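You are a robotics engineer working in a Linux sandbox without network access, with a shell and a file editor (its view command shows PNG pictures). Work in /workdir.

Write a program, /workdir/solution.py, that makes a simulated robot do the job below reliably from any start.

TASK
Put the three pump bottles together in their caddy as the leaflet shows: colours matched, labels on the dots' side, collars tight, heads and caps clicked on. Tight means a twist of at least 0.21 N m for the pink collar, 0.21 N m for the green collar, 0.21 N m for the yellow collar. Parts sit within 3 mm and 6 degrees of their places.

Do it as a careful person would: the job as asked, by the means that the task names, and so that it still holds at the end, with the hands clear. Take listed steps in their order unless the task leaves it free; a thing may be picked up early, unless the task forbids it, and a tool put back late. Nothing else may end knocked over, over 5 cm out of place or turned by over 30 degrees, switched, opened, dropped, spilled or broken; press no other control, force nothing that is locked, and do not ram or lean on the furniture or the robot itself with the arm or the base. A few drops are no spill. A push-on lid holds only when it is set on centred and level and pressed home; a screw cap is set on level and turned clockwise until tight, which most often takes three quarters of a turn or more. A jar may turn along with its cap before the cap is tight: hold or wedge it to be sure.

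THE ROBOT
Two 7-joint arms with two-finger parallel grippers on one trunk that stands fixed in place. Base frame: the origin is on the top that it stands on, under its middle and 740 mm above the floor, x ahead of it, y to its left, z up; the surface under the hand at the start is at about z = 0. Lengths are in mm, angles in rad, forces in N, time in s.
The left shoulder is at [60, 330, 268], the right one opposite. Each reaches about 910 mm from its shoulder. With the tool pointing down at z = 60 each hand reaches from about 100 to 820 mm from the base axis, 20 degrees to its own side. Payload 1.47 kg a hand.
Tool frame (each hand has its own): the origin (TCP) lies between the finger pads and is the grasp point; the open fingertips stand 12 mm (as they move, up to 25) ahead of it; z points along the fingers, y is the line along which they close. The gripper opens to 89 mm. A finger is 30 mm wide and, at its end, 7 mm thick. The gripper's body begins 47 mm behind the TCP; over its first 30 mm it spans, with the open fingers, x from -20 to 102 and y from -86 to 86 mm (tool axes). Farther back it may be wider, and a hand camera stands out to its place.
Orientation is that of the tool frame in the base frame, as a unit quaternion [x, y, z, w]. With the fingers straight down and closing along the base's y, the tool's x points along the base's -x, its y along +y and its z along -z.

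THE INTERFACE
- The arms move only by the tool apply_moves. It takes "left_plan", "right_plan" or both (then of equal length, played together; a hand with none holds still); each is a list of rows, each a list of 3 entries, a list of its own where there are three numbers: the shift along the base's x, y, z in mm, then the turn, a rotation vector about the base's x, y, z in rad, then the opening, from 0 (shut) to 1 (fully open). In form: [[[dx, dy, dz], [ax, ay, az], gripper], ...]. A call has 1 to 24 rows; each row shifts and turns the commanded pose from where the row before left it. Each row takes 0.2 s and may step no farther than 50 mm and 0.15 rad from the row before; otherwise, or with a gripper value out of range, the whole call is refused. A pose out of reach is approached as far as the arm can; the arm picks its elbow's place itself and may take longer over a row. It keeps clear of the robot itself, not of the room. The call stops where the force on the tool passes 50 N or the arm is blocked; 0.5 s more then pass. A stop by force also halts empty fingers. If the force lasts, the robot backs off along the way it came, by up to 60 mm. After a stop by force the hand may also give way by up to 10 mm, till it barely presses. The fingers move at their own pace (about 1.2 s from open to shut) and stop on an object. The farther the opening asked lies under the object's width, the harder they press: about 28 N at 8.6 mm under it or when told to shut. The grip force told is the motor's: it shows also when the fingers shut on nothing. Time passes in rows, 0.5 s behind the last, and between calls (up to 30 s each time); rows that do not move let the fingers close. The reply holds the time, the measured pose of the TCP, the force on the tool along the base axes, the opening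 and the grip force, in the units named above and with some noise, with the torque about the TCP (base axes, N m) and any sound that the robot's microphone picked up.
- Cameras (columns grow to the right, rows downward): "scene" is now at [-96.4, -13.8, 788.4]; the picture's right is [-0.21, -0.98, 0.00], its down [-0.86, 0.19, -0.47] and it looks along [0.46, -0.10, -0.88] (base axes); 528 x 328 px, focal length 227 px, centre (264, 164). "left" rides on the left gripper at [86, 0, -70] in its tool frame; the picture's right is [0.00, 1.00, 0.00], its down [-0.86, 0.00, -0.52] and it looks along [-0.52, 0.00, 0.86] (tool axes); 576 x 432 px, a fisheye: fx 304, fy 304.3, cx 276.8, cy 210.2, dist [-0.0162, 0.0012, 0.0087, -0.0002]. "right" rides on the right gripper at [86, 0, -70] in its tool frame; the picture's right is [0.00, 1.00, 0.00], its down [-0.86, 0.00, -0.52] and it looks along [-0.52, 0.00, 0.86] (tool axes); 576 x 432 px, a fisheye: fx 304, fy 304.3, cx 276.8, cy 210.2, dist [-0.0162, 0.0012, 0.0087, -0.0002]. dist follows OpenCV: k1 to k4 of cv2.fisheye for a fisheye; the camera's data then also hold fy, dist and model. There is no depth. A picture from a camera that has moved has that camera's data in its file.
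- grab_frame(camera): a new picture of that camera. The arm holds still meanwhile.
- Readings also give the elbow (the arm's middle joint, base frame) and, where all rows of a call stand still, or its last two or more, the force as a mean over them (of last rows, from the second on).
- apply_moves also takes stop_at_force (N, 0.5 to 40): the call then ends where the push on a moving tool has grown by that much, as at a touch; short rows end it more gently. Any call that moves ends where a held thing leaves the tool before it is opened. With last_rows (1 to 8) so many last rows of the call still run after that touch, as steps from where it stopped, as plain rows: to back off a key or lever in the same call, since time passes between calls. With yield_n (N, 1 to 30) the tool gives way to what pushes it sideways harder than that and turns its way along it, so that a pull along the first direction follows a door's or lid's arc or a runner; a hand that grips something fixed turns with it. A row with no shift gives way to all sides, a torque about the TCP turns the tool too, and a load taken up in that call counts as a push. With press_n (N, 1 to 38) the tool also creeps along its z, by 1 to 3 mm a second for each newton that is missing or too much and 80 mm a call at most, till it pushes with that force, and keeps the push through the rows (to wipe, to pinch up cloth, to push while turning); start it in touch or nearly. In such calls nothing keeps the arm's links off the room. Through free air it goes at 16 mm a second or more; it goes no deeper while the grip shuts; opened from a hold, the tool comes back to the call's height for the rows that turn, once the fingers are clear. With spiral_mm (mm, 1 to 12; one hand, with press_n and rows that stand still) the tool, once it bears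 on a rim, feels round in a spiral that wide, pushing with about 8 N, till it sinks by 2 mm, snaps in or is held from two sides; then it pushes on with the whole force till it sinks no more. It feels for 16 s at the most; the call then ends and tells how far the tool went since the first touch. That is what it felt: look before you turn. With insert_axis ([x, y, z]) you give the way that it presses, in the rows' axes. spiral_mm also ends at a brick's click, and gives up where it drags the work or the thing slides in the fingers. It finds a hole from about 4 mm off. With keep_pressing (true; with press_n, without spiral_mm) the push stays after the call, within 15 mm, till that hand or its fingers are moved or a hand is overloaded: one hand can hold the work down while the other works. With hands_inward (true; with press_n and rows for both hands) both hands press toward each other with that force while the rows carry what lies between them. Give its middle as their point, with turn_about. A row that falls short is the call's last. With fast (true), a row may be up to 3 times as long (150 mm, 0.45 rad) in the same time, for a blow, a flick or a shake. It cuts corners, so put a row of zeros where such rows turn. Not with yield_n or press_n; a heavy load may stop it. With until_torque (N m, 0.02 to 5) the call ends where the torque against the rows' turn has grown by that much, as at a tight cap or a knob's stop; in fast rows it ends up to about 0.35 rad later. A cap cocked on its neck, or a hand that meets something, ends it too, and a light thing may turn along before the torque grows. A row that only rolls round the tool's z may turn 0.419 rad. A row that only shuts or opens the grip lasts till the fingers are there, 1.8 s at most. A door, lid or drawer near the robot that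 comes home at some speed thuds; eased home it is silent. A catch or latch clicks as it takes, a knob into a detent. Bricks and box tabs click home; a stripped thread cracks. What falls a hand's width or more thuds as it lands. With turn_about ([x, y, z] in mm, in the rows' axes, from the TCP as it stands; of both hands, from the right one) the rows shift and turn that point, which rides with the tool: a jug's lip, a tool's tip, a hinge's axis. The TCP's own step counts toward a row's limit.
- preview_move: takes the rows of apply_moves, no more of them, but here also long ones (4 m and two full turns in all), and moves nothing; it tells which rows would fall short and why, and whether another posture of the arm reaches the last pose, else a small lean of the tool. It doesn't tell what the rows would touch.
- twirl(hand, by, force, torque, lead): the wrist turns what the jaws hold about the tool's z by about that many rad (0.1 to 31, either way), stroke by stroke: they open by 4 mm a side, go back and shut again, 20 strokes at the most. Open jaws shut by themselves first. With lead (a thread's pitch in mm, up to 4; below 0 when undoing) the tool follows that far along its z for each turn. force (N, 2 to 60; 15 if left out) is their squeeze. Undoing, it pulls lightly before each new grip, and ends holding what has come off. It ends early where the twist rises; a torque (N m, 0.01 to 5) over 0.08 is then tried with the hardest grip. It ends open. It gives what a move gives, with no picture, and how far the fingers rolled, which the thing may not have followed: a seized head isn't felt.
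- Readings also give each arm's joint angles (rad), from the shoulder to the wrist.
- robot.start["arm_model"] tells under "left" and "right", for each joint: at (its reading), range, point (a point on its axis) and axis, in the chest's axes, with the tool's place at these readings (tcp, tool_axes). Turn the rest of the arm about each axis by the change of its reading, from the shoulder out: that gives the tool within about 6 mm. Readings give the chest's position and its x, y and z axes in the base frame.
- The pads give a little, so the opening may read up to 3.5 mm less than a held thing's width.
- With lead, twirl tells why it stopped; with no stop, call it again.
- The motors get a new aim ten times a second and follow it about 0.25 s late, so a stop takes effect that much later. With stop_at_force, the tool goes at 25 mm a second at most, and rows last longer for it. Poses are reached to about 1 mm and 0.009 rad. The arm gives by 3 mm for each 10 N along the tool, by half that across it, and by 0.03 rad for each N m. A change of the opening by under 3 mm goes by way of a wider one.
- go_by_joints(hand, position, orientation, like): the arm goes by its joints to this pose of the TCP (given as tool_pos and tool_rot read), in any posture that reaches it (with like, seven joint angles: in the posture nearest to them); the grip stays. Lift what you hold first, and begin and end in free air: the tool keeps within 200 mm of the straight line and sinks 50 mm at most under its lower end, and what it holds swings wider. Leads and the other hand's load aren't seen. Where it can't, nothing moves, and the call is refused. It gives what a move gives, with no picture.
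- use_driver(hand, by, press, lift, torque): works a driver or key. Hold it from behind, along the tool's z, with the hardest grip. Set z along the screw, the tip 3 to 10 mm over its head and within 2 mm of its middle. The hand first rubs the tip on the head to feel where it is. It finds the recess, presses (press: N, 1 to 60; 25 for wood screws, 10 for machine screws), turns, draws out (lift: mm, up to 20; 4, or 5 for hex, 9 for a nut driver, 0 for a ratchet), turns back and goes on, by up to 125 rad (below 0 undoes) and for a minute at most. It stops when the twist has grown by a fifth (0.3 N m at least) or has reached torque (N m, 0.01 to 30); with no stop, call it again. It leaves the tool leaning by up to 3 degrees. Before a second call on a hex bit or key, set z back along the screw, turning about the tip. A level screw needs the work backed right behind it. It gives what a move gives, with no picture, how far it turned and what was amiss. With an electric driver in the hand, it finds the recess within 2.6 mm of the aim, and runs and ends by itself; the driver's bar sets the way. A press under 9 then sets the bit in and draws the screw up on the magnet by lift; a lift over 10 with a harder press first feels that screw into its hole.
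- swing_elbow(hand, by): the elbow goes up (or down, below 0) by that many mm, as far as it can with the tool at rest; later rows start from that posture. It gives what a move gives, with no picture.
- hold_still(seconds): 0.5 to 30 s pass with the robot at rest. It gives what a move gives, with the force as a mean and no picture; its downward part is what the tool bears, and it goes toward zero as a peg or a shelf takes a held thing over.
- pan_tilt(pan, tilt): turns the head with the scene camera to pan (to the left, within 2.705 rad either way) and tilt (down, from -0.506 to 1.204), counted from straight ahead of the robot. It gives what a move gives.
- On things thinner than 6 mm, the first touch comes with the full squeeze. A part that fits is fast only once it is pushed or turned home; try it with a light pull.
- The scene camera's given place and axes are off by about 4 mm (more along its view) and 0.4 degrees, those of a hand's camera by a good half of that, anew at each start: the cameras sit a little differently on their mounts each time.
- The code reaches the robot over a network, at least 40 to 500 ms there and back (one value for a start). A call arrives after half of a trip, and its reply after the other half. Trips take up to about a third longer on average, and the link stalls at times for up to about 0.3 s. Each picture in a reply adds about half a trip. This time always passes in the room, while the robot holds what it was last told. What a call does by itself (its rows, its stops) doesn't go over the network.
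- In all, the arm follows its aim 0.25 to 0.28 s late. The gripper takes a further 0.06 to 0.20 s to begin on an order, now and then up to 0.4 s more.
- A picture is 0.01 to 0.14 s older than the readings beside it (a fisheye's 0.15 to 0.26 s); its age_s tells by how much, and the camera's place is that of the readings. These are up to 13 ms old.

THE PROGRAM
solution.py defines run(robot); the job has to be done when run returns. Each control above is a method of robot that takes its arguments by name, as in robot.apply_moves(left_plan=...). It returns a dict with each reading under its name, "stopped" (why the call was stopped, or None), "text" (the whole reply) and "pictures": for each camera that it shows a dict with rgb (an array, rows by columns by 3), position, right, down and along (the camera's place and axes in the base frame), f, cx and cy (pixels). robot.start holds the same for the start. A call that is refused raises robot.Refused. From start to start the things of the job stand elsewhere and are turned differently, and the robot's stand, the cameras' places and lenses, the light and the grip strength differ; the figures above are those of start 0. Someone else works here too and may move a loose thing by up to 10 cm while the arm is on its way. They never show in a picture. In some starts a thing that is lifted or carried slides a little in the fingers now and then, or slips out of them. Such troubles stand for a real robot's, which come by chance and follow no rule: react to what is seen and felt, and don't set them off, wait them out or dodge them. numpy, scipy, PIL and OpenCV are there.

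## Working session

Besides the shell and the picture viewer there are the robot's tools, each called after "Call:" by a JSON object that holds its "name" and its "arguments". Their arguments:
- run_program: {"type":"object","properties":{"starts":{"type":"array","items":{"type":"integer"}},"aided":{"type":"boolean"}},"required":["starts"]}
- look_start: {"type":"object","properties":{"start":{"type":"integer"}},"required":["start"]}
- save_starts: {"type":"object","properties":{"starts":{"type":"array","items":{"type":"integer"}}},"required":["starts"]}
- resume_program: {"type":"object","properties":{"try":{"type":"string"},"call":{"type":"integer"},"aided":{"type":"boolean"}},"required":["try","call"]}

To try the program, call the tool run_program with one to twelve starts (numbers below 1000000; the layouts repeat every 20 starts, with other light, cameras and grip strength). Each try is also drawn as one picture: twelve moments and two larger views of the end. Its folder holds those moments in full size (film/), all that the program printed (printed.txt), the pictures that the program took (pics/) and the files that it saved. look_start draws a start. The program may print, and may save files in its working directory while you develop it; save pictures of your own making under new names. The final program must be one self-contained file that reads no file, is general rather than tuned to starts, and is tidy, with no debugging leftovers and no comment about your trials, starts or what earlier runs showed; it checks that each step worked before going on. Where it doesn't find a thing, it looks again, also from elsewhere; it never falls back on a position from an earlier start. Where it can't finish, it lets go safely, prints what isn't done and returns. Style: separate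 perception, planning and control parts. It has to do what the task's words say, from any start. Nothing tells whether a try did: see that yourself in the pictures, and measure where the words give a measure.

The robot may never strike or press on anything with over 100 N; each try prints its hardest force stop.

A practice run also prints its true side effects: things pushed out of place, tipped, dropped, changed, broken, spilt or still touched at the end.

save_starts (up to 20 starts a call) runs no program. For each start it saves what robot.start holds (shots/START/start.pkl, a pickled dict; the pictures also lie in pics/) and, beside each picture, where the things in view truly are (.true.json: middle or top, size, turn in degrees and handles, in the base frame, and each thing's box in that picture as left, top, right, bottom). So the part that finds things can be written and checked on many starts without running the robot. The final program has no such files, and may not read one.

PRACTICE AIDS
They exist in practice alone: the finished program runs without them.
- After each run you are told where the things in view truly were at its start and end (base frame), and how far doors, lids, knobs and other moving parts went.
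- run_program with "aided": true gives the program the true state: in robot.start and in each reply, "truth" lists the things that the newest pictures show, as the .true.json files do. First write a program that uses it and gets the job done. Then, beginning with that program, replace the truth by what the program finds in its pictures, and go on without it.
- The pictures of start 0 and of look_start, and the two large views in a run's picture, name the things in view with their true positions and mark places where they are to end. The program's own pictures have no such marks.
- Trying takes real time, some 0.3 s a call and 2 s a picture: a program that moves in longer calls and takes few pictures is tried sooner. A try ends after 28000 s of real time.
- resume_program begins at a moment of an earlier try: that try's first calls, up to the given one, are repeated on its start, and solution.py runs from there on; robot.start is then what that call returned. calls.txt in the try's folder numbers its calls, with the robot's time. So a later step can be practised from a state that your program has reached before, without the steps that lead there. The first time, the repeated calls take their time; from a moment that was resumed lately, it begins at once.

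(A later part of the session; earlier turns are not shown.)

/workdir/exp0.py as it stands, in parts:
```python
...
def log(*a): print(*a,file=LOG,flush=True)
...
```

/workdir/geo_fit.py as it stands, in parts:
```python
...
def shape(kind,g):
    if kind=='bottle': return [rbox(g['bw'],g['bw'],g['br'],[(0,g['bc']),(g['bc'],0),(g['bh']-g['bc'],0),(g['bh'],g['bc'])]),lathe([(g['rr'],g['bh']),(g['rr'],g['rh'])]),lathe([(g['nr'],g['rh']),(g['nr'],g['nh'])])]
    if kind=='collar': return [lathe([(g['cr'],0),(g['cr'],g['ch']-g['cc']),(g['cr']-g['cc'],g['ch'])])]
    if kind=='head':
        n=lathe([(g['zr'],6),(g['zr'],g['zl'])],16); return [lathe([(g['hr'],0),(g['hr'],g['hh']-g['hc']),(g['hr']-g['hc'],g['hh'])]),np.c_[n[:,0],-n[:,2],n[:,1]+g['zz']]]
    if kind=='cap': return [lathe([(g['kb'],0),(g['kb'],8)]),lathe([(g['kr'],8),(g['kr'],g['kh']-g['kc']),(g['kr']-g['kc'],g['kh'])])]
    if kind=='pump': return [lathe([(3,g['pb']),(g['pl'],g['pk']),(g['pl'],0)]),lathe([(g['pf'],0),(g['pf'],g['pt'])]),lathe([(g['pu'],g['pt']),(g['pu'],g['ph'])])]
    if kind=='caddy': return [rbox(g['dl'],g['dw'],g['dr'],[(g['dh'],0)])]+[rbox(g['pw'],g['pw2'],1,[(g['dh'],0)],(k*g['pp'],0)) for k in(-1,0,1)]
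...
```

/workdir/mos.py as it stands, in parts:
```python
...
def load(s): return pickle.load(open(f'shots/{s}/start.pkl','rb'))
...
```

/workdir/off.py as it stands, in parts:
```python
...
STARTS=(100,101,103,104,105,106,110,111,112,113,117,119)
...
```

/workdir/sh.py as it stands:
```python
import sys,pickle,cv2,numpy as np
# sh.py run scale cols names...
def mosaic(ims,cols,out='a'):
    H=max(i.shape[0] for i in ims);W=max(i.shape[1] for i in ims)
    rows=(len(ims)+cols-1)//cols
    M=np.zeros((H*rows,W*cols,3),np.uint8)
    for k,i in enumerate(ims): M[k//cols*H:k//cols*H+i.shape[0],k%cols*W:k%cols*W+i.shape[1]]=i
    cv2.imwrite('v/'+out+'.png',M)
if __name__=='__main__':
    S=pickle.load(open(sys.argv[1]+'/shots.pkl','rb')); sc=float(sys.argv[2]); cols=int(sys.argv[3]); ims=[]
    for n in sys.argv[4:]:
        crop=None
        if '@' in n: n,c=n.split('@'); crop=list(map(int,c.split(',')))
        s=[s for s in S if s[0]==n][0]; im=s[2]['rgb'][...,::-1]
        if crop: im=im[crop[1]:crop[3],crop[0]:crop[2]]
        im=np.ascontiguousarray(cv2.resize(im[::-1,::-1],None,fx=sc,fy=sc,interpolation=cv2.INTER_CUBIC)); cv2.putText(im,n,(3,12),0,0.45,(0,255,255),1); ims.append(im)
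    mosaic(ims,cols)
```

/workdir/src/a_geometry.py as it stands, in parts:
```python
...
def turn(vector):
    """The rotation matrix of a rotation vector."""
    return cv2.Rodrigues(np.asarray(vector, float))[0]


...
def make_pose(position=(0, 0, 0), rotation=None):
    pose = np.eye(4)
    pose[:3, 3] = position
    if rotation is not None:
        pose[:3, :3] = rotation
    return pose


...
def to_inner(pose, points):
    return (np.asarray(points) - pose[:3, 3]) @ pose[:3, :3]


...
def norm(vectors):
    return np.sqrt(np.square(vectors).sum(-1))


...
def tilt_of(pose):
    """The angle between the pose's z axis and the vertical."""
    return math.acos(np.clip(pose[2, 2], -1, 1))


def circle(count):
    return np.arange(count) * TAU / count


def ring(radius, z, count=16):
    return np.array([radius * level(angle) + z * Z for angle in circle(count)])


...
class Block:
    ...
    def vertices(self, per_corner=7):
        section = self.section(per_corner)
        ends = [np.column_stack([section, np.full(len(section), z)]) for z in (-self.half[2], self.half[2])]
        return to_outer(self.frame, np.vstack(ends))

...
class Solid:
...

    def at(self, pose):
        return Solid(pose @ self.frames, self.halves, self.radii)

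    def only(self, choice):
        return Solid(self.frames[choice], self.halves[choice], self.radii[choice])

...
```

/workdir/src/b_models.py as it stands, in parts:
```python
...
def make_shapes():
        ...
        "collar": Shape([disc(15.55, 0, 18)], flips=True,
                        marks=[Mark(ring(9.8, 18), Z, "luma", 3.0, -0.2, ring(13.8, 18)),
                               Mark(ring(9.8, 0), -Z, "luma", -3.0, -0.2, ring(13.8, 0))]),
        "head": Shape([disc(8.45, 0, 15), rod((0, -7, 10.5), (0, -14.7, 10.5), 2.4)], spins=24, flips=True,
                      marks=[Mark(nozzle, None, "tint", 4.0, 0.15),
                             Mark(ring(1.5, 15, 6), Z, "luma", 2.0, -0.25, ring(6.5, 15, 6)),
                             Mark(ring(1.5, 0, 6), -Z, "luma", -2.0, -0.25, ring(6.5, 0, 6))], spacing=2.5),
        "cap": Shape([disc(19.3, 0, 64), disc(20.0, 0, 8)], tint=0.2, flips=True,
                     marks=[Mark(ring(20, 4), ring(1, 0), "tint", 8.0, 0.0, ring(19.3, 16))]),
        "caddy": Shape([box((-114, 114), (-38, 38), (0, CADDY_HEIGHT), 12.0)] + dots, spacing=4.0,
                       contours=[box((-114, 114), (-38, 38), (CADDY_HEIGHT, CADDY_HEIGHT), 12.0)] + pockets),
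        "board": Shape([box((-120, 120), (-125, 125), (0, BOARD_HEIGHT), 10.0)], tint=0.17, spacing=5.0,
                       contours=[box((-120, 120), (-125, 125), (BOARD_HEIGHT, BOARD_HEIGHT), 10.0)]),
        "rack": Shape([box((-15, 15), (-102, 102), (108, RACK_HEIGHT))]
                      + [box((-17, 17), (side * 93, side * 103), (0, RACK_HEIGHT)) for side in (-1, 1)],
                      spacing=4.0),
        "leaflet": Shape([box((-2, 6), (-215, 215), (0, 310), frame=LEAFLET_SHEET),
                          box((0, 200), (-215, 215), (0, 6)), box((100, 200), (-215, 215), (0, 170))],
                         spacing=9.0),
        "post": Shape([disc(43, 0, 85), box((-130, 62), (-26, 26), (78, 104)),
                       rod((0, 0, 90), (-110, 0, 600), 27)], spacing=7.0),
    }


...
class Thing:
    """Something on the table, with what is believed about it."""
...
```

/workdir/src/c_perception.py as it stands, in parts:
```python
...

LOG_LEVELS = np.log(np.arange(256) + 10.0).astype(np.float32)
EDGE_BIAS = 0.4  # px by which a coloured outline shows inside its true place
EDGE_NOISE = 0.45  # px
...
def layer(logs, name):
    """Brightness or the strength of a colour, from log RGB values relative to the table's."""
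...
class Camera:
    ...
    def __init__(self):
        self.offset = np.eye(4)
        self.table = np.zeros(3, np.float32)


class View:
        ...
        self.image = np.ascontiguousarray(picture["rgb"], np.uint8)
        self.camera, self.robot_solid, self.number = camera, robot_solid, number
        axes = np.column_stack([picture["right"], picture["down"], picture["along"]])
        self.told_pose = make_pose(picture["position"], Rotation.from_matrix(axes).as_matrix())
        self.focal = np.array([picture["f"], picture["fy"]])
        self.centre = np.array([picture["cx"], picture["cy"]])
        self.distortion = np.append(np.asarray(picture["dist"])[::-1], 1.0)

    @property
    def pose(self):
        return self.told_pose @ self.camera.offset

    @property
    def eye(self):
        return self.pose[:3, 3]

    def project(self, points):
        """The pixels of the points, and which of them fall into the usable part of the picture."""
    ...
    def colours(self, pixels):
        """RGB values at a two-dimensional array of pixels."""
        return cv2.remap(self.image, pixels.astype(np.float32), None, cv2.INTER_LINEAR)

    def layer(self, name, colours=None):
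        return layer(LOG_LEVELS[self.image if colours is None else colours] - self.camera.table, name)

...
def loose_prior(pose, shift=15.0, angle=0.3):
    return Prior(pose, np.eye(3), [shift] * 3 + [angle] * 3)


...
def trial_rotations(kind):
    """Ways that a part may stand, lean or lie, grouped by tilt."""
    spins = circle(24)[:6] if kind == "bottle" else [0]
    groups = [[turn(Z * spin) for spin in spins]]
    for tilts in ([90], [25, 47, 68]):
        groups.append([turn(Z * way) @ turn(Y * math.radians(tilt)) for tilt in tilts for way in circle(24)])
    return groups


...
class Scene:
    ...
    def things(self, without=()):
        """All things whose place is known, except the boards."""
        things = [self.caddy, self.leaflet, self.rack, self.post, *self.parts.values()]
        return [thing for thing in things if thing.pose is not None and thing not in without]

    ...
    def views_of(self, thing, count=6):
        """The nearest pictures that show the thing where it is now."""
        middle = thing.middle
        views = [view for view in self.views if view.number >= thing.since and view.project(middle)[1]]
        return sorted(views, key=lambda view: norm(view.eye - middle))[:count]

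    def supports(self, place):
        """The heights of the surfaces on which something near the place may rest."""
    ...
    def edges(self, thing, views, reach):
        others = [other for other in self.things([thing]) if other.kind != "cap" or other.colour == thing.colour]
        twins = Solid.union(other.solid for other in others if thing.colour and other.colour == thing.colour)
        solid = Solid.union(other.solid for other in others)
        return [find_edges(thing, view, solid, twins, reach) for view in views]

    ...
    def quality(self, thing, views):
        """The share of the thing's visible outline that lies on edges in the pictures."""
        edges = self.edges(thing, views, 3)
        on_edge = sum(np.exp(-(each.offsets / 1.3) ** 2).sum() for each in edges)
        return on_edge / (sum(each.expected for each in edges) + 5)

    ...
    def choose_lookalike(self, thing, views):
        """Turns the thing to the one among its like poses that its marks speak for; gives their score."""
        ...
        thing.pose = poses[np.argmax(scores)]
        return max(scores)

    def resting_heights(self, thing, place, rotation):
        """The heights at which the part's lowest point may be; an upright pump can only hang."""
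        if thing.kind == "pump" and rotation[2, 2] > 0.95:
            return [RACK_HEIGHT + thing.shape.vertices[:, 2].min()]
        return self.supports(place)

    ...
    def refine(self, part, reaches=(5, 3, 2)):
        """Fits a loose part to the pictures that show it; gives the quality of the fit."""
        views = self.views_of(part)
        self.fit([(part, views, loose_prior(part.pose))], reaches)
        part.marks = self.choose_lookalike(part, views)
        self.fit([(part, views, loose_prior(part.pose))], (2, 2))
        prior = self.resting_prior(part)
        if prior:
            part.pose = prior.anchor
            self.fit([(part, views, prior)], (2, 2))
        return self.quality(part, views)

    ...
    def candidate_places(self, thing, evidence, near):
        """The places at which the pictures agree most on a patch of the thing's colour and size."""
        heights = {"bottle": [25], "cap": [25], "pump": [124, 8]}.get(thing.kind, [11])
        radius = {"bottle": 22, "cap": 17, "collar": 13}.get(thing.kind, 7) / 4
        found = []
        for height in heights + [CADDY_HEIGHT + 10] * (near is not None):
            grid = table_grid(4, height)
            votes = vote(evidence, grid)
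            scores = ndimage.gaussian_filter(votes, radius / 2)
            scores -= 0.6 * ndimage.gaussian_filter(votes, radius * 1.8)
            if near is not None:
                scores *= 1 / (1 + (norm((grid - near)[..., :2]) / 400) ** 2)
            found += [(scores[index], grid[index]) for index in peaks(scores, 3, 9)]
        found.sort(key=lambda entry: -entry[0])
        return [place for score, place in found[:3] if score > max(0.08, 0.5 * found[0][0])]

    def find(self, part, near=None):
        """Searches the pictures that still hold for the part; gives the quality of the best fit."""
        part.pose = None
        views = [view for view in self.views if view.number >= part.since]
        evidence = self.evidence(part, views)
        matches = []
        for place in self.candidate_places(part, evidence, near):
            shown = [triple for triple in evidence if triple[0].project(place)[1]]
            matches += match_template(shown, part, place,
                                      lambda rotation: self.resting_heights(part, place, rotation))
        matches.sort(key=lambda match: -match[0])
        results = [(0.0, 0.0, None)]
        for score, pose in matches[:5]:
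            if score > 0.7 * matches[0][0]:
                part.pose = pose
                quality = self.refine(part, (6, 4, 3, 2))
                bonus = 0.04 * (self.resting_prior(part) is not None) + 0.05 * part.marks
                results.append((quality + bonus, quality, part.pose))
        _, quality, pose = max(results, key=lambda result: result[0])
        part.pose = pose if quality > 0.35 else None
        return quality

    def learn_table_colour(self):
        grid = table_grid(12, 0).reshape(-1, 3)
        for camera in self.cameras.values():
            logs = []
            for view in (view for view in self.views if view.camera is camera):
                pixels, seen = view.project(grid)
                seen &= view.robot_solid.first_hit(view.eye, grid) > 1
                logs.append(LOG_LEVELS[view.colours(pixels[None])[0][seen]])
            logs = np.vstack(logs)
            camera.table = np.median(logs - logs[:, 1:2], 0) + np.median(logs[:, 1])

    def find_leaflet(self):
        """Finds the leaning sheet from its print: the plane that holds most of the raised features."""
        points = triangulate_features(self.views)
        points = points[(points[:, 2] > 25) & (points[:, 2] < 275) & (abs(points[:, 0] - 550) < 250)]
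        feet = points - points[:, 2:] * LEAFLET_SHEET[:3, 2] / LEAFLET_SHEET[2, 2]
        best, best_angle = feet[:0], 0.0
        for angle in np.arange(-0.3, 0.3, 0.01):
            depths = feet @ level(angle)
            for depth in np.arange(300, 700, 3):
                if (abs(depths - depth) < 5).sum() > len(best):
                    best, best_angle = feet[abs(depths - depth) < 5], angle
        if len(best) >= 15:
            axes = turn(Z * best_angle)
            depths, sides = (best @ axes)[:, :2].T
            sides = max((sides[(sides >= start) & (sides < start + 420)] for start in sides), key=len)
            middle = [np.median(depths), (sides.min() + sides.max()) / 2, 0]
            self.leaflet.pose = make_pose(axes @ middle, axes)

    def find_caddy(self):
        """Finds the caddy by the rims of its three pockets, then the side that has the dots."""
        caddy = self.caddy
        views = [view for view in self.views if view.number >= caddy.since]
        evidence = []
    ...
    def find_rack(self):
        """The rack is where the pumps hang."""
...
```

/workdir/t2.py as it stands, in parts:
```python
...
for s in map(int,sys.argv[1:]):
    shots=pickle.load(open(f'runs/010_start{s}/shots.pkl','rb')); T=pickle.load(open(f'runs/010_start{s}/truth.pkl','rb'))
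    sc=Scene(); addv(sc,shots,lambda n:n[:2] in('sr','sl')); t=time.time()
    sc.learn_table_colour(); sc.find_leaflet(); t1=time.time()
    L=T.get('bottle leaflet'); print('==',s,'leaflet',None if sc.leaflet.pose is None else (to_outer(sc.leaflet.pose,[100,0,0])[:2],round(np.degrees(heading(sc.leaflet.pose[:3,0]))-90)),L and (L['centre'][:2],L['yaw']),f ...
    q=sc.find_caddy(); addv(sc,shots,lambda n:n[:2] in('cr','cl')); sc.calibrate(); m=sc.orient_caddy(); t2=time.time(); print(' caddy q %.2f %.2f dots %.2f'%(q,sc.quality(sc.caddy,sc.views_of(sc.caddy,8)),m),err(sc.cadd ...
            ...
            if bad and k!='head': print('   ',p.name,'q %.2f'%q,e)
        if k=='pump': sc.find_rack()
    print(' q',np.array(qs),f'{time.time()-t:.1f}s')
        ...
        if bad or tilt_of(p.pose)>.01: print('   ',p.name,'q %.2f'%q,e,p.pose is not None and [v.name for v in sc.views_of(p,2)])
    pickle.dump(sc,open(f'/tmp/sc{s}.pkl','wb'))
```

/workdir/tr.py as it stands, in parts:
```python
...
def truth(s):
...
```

```bash
cd /workdir && cat > ed.py <<'E'
def edit(name,*pairs):
    import glob
    p=glob.glob('/workdir/src/'+name+'*')[0]; s=open(p).read()
    for a,b in zip(pairs[::2],pairs[1::2]):
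        assert s.count(a)==1,(s.count(a),a)
        s=s.replace(a,b)
    open(p,'w').write(s)
E
python3 - <<'E'
from ed import edit
edit('c_',"LOG_LEVELS = np.log(np.arange(256) + 10.0).astype(np.float32)\n","",
"""        self.table = np.zeros(3, np.float32)
""","""        self.balance(np.full(3, 110.0))

    def balance(self, table_colour):
        levels = np.arange(256)[:, None, None] / table_colour
        self.logs = np.log(0.92 * levels + 0.08).astype(np.float32)
""",
"layer(LOG_LEVELS[self.image if colours is None else colours] - self.camera.table, name)","layer(cv2.LUT(self.image if colours is None else colours, self.camera.logs), name)",
"logs.append(LOG_LEVELS[view.colours(pixels[None])[0][seen]])","logs.append(np.log(view.colours(pixels[None])[0][seen] + 1.0))",
"camera.table = np.median(logs - logs[:, 1:2], 0) + np.median(logs[:, 1])","camera.balance(np.exp(np.median(logs - logs[:, 1:2], 0) + np.median(logs[:, 1])))",
"""            self.leaflet.pose = make_pose(axes @ middle, axes)
""","""            self.leaflet.pose = make_pose(axes @ middle, axes)
            views = self.views_of(self.leaflet, 10)
            play = max(210 - np.ptp(sides) / 2, 4)
            poses = [self.leaflet.pose @ make_pose(Y * side) for side in np.arange(-play, play, 2)]
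            self.leaflet.pose = max(poses, key=lambda pose: self.quality(self.leaflet.at(pose), views))
""",
"""    for tilts in ([90], [25, 47, 68]):
        groups.append([turn(Z * way) @ turn(Y * math.radians(tilt)) for tilt in tilts for way in circle(24)])
""","""    for tilts, ways in [([25, 47, 68], circle(24))] + [([90], ways) for ways in circle(24).reshape(2, 4, 3).swapaxes(0, 1)]:
        groups.append([turn(Z * way) @ turn(Y * math.radians(tilt)) for tilt in tilts for way in ways.flat])
""",
"""        heights = {"bottle": [25], "cap": [25], "pump": [124, 8]}.get(thing.kind, [11])
        radius = {"bottle": 22, "cap": 17, "collar": 13}.get(thing.kind, 7) / 4
        found = []
        for height in heights + [CADDY_HEIGHT + 10] * (near is not None):
""","""        heights = [{"bottle": 25, "cap": 25, "pump": RACK_HEIGHT + 8}.get(thing.kind, 11)]
        if near is not None:
            heights += [CADDY_HEIGHT + 10] + [8] * (thing.kind == "pump")
        radius = {"bottle": 22, "cap": 17, "collar": 13}.get(thing.kind, 7) / 4
        found = []
        for height in heights:
""",
"""            return [RACK_HEIGHT + thing.shape.vertices[:, 2].min()]
        return self.supports(place)""","""            return [RACK_HEIGHT + thing.shape.vertices[:, 2].min()]
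        return self.supports(place) if place[2] < RACK_HEIGHT else []""",
"for score, pose in matches[:5]:\n            if score > 0.7 * matches[0][0]:","for score, pose in matches[:7]:\n            if score > 0.75 * matches[0][0]:",
"""        views = self.views_of(part)
        self.fit([(part, views, loose_prior(part.pose))], reaches)
        part.marks = self.choose_lookalike(part, views)
        self.fit([(part, views, loose_prior(part.pose))], (2, 2))
""","""        views = self.views_of(part)
        sway = 0.01 if part.kind == "pump" and tilt_of(part.pose) < 0.1 else 0.3
        self.fit([(part, views, loose_prior(part.pose, angle=sway))], reaches)
        part.marks = self.choose_lookalike(part, self.views_of(part, 12 if part.kind == "bottle" else 4))
        self.fit([(part, views, loose_prior(part.pose, angle=sway))], (2, 2))
""",
"""        others = [other for other in self.things([thing]) if other.kind != "cap" or other.colour == thing.colour]
""","""        others = [other for other in self.things() if other.name != thing.name]
""")
edit('b_',"""    @property
    def middle(self):""","""    def at(self, pose):
        return Thing(self.kind, self.colour, pose)

    @property
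    def middle(self):""",
"""                         spacing=9.0),""","""                         contours=[box((0, 0), (-210, 210), (7, 306), frame=LEAFLET_SHEET)], spacing=9.0),""",
'"tint", 8.0, 0.0, ring(19.3, 16))','"tint", 4.0, 0.0, ring(19.3, 16))')
s=open('t2.py').read()
s=s.replace("if k=='pump': sc.find_rack()","if k=='pump': sc.find_rack(); qs[-3:]=[sc.refine(sc.parts[k,c]) for c in COLOURS]")
open('t2.py','w').write(s)
E
cat > all2.sh <<'E'
(python3 t2.py 100 101 103 104 105 106 > /tmp/o1 &  python3 t2.py 110 111 112 113 117 119 > /tmp/o2; wait); cat /tmp/o1 /tmp/o2 | grep -v "boards\|dcal\|caddy q\|yaw[-+]9[0-9]$" | sed 's/array//' | cut -c1-150
E
sh all2.sh
```

```text
== 100 leaflet (([ 619.92, -130.68]), -86) ([619.0, -129.0], -87.0) 2.0s
    pink cap q 0.83 [ 1.99 -1.21 -0.09] tilt 0+0 yaw+0
 q [0.67 0.84 0.75 0.58 0.62 0.59 0.83 0.86 0.88 0.83 0.8  0.81 0.75 0.77 0.84] 14.1s
    green head q 0.78 [ 1.81  0.21 -1.63] tilt 0+8 yaw+2 ['sr4', 'sr6']
== 101 leaflet (([615.05,  11.48]), -88) None 1.8s
    yellow cap q 0.94 [ 1.64 -1.73  0.99] tilt 90-0 yaw+0
    yellow collar q 0.77 [ 1.19 -0.58 -0.47] tilt 0+7 yaw+0
 q [0.79 0.78 0.73 0.45 0.59 0.51 0.87 0.87 0.94 0.73 0.77 0.77 0.62 0.8  0.68] 14.8s
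== 103 leaflet (([ 564.79, -137.15]), -93) ([566.0, -137.0], -92.0) 1.7s
 q [0.74 0.6  0.72 0.51 0.57 0.57 0.8  0.85 0.69 0.68 0.79 0.88 0.69 0.7  0.77] 14.4s
    green head q 0.67 [0.34 1.05 0.04] tilt 90-0 yaw+0 ['sr4', 'sr6']
== 104 leaflet (([615.6 ,  -7.88]), -88) ([613.0, -7.0], -89.0) 1.8s
 q [0.75 0.67 0.83 0.55 0.57 0.51 0.77 0.88 0.81 0.69 0.79 0.87 0.73 0.78 0.76] 15.2s
    green head q 0.78 [ 0.95  0.03 -1.02] tilt 0+8 yaw+3 ['cr1', 'cl1']
== 105 leaflet (([510.48, -29.91]), -91) None 1.9s
    pink cap q 0.89 [ 0.46  0.17 -2.71] tilt 0+1 yaw+0
    yellow collar q 0.66 [-0.42  0.63 -2.51] tilt 0+6 yaw+0
 q [0.72 0.85 0.77 0.57 0.53 0.55 0.89 0.8  0.73 0.72 0.83 0.66 0.77 0.83 0.85] 14.6s
    yellow head q 0.85 [ 0.33 -0.01 -0.96] tilt 90+0 yaw+0 ['cl2', 'cl1']
== 106 leaflet (([619.1 ,   5.05]), -88) ([620.0, 6.0], -88.0) 1.6s
 q [0.71 0.76 0.81 0.51 0.6  0.55 0.81 0.82 0.88 0.74 0.85 0.8  0.76 0.7  0.84] 15.2s
    green head q 0.77 [ 0.3  -0.26  0.31] tilt 90-7 yaw+0 ['green pump head1', 'green pump head0']
== 110 leaflet (([ 569.89, -149.28]), -89) ([560.0, -150.0], -90.0) 2.3s
    pink cap q 0.84 [ 0.73 -0.74 -2.61] tilt 0+1 yaw+0
    green collar q 0.84 [ 0.54  0.7  -0.94] tilt 0+7 yaw+0
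 q [0.67 0.72 0.72 0.52 0.64 0.65 0.84 0.78 0.8  0.69 0.84 0.71 0.87 0.78 0.84] 13.8s
    pink head q 0.81 [ 0.13 -7.21 -2.38] tilt 0+7 yaw+125 ['cr0', 'cr2']
    green head q 0.77 [ 0.36  1.19 -0.  ] tilt 0+16 yaw+2 ['cr0', 'cr2']
    yellow head q 0.84 [ 0.52 -1.13 -0.3 ] tilt 90+0 yaw+0 ['cr0', 'cr1']
== 111 leaflet (([ 572.12, -163.23]), -88) ([576.0, -162.0], -88.0) 1.9s
    green cap q 0.80 [-1.32 -0.45 -2.58] tilt 0+0 yaw+0
    pink collar q 0.75 [-0.23 -0.04 -0.34] tilt 0+9 yaw+0
 q [0.74 0.75 0.83 0.57 0.61 0.66 0.83 0.8  0.79 0.75 0.73 0.79 0.72 0.78 0.76] 14.7s
== 112 leaflet (([618.59,   2.44]), -89) ([622.0, 0.0], -88.0) 1.7s
    yellow bottle q 0.40 [-7.43  4.27 -1.7 ] tilt 49+0 yaw+0
 q [0.7  0.79 0.4  0.5  0.56 0.51 0.86 0.87 0.9  0.7  0.82 0.79 0.74 0.74 0.75] 13.8s
== 113 leaflet (([581.78, -82.59]), -88) None 2.0s
    green collar q 0.72 [-0.17  1.42  2.07] tilt 21-4 yaw+0
 q [0.77 0.7  0.77 0.49 0.54 0.58 0.81 0.89 0.86 0.64 0.72 0.87 0.72 0.7  0.74] 14.7s
== 117 leaflet (([563.82, -66.74]), -88) ([573.0, -65.0], -87.0) 1.9s
    green collar q 0.82 [0.87 0.46 0.38] tilt 0+7 yaw+0
 q [0.82 0.71 0.69 0.67 0.56 0.62 0.76 0.79 0.9  0.75 0.82 0.76 0.7  0.77 0.73] 15.2s
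== 119 leaflet (([ 611.01, -184.14]), -86) ([612.0, -185.0], -89.0) 1.7s
    pink cap q 0.88 [-1.7  -1.59 -0.15] tilt 0+0 yaw+0
    yellow cap q 0.75 [-0.77 -1.97  1.67] tilt 0+3 yaw+0
 q [0.8  0.71 0.68 0.51 0.59 0.41 0.88 0.83 0.75 0.76 0.88 0.81 0.81 0.79 0.78] 14.2s
```

```bash
cd /workdir && cat > t3.py <<'E'
from off import *
import collections
B=collections.defaultdict(list)
for s in STARTS:
    sc=pickle.load(open(f'/tmp/sc{s}.pkl','rb')); T=pickle.load(open(f'runs/010_start{s}/truth.pkl','rb'))
    if 'bottle leaflet' in T: print(s,T['bottle leaflet']['size'],end=' ')
    for p in list(sc.parts.values())+[sc.caddy]:
        if p.kind!='caddy': sc.refine(p)
        if tilt_of(p.pose)>.01: continue
        for v in sc.views_of(p,6):
            d=norm(v.eye-p.middle)
            e=sc.edges(p,[v],3)[0]
            L=to_inner(p.pose,e.points)
            for l,o,n in zip(L,e.offsets,e.normals):
                r=np.hypot(*l[:2]); z=round(l[2],1)
                if p.kind=='caddy': key=('pocket' if abs(l[1])<25 and abs(l[0])<100 else 'rim','x' if abs(n@p.pose[:3,0])>abs(n@p.pose[:3,1]) else 'y')
                else:
                    ends=np.unique(p.shape.vertices[:,2].round(1)); key=(z if z in ends else 'side',round(r) if r<20.5 else 'body')
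                if p.kind=='head' and r>9: key=('noz','')
                B[p.kind,*key].append((o,norm(n)))
print()
for k in sorted(B,key=str):
    a=np.array(B[k]); 
    if len(a)<60: continue
    far=a[:,1]<1.0; near=a[:,1]>1.3
    print(k,len(a),'far px %.2f'%np.median(a[far,0]) if far.sum()>20 else 'far -','| near px %.2f mm %.2f n %d'%(np.median(a[near,0]),np.median(a[near,0]/a[near,1]),near.sum()) if near.sum()>20 else '')
E
python3 t3.py
```

```text
100 [420.0, 193.0, 265.0] 103 [420.0, 193.0, 265.0] 104 [420.0, 193.0, 265.0] 106 [420.0, 193.0, 265.0] 110 [420.0, 193.0, 265.0] 111 [420.0, 193.0, 265.0] 112 [420.0, 193.0, 265.0] 117 [420.0, 193.0, 265.0] 119 [420.0, 193.0, 265.0] 
('bottle', 'side', 'body') 3164 far px -0.06 | near px -0.18 mm -0.13 n 100
('bottle', 'side', 11) 145 far px 0.19 
('bottle', np.float64(0.0), 'body') 2286 far px 0.10 
('bottle', np.float64(106.0), 11) 569 far px -0.85 | near px -0.01 mm -0.01 n 71
('bottle', np.float64(83.0), 'body') 2185 far px 0.26 | near px 0.18 mm 0.12 n 263
('caddy', 'pocket', 'x') 5187 far px -0.13 | near px 0.01 mm 0.01 n 3323
('caddy', 'pocket', 'y') 5352 far px 0.01 | near px 0.07 mm 0.05 n 3445
('caddy', 'rim', 'x') 1285 far px 0.23 | near px -0.44 mm -0.33 n 155
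('caddy', 'rim', 'y') 6857 far px 0.37 | near px -0.13 mm -0.09 n 3963
('cap', 'side', 19) 3653 far px -0.17 | near px 0.05 mm 0.04 n 96
('cap', 'side', 20) 204 far px 0.12 
('cap', np.float64(0.0), 20) 1920 far px 0.20 
('cap', np.float64(64.0), 19) 4181 far px -0.23 | near px 0.00 mm 0.00 n 769
('cap', np.float64(8.0), 20) 82 far px 0.07 
('collar', 'side', 16) 1715 far px 0.11 
('collar', np.float64(0.0), 15) 2718 far px 0.19 
('collar', np.float64(0.0), 16) 796 far px 0.13 
('collar', np.float64(18.0), 15) 3445 far px 0.21 | near px 0.05 mm 0.04 n 94
('collar', np.float64(18.0), 16) 988 far px 0.17 | near px -0.04 mm -0.03 n 27
('head', 'noz', '') 1271 far px 0.21 
('head', 'side', 8) 967 far px 0.33 
('head', np.float64(0.0), 8) 1831 far px 0.42 
('head', np.float64(15.0), 8) 2465 far px 0.10 | near px -0.14 mm -0.10 n 172
('pump', 'side', 11) 106 far px 0.27 | near px 0.07 mm 0.04 n 53
('pump', 'side', 3) 198 far px -0.55 | near px -0.21 mm -0.10 n 108
('pump', 'side', 6) 292 far px 0.31 | near px 0.18 mm 0.11 n 125
('pump', np.float64(-27.0), 6) 86 far - | near px 0.25 mm 0.17 n 50
('pump', np.float64(17.0), 3) 420 far px -0.77 | near px -0.57 mm -0.33 n 177
('pump', np.float64(17.0), 6) 375 far px 0.26 | near px -0.22 mm -0.12 n 173
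('pump', np.float64(2.6), 11) 755 far px 0.18 | near px 0.17 mm 0.10 n 278
```

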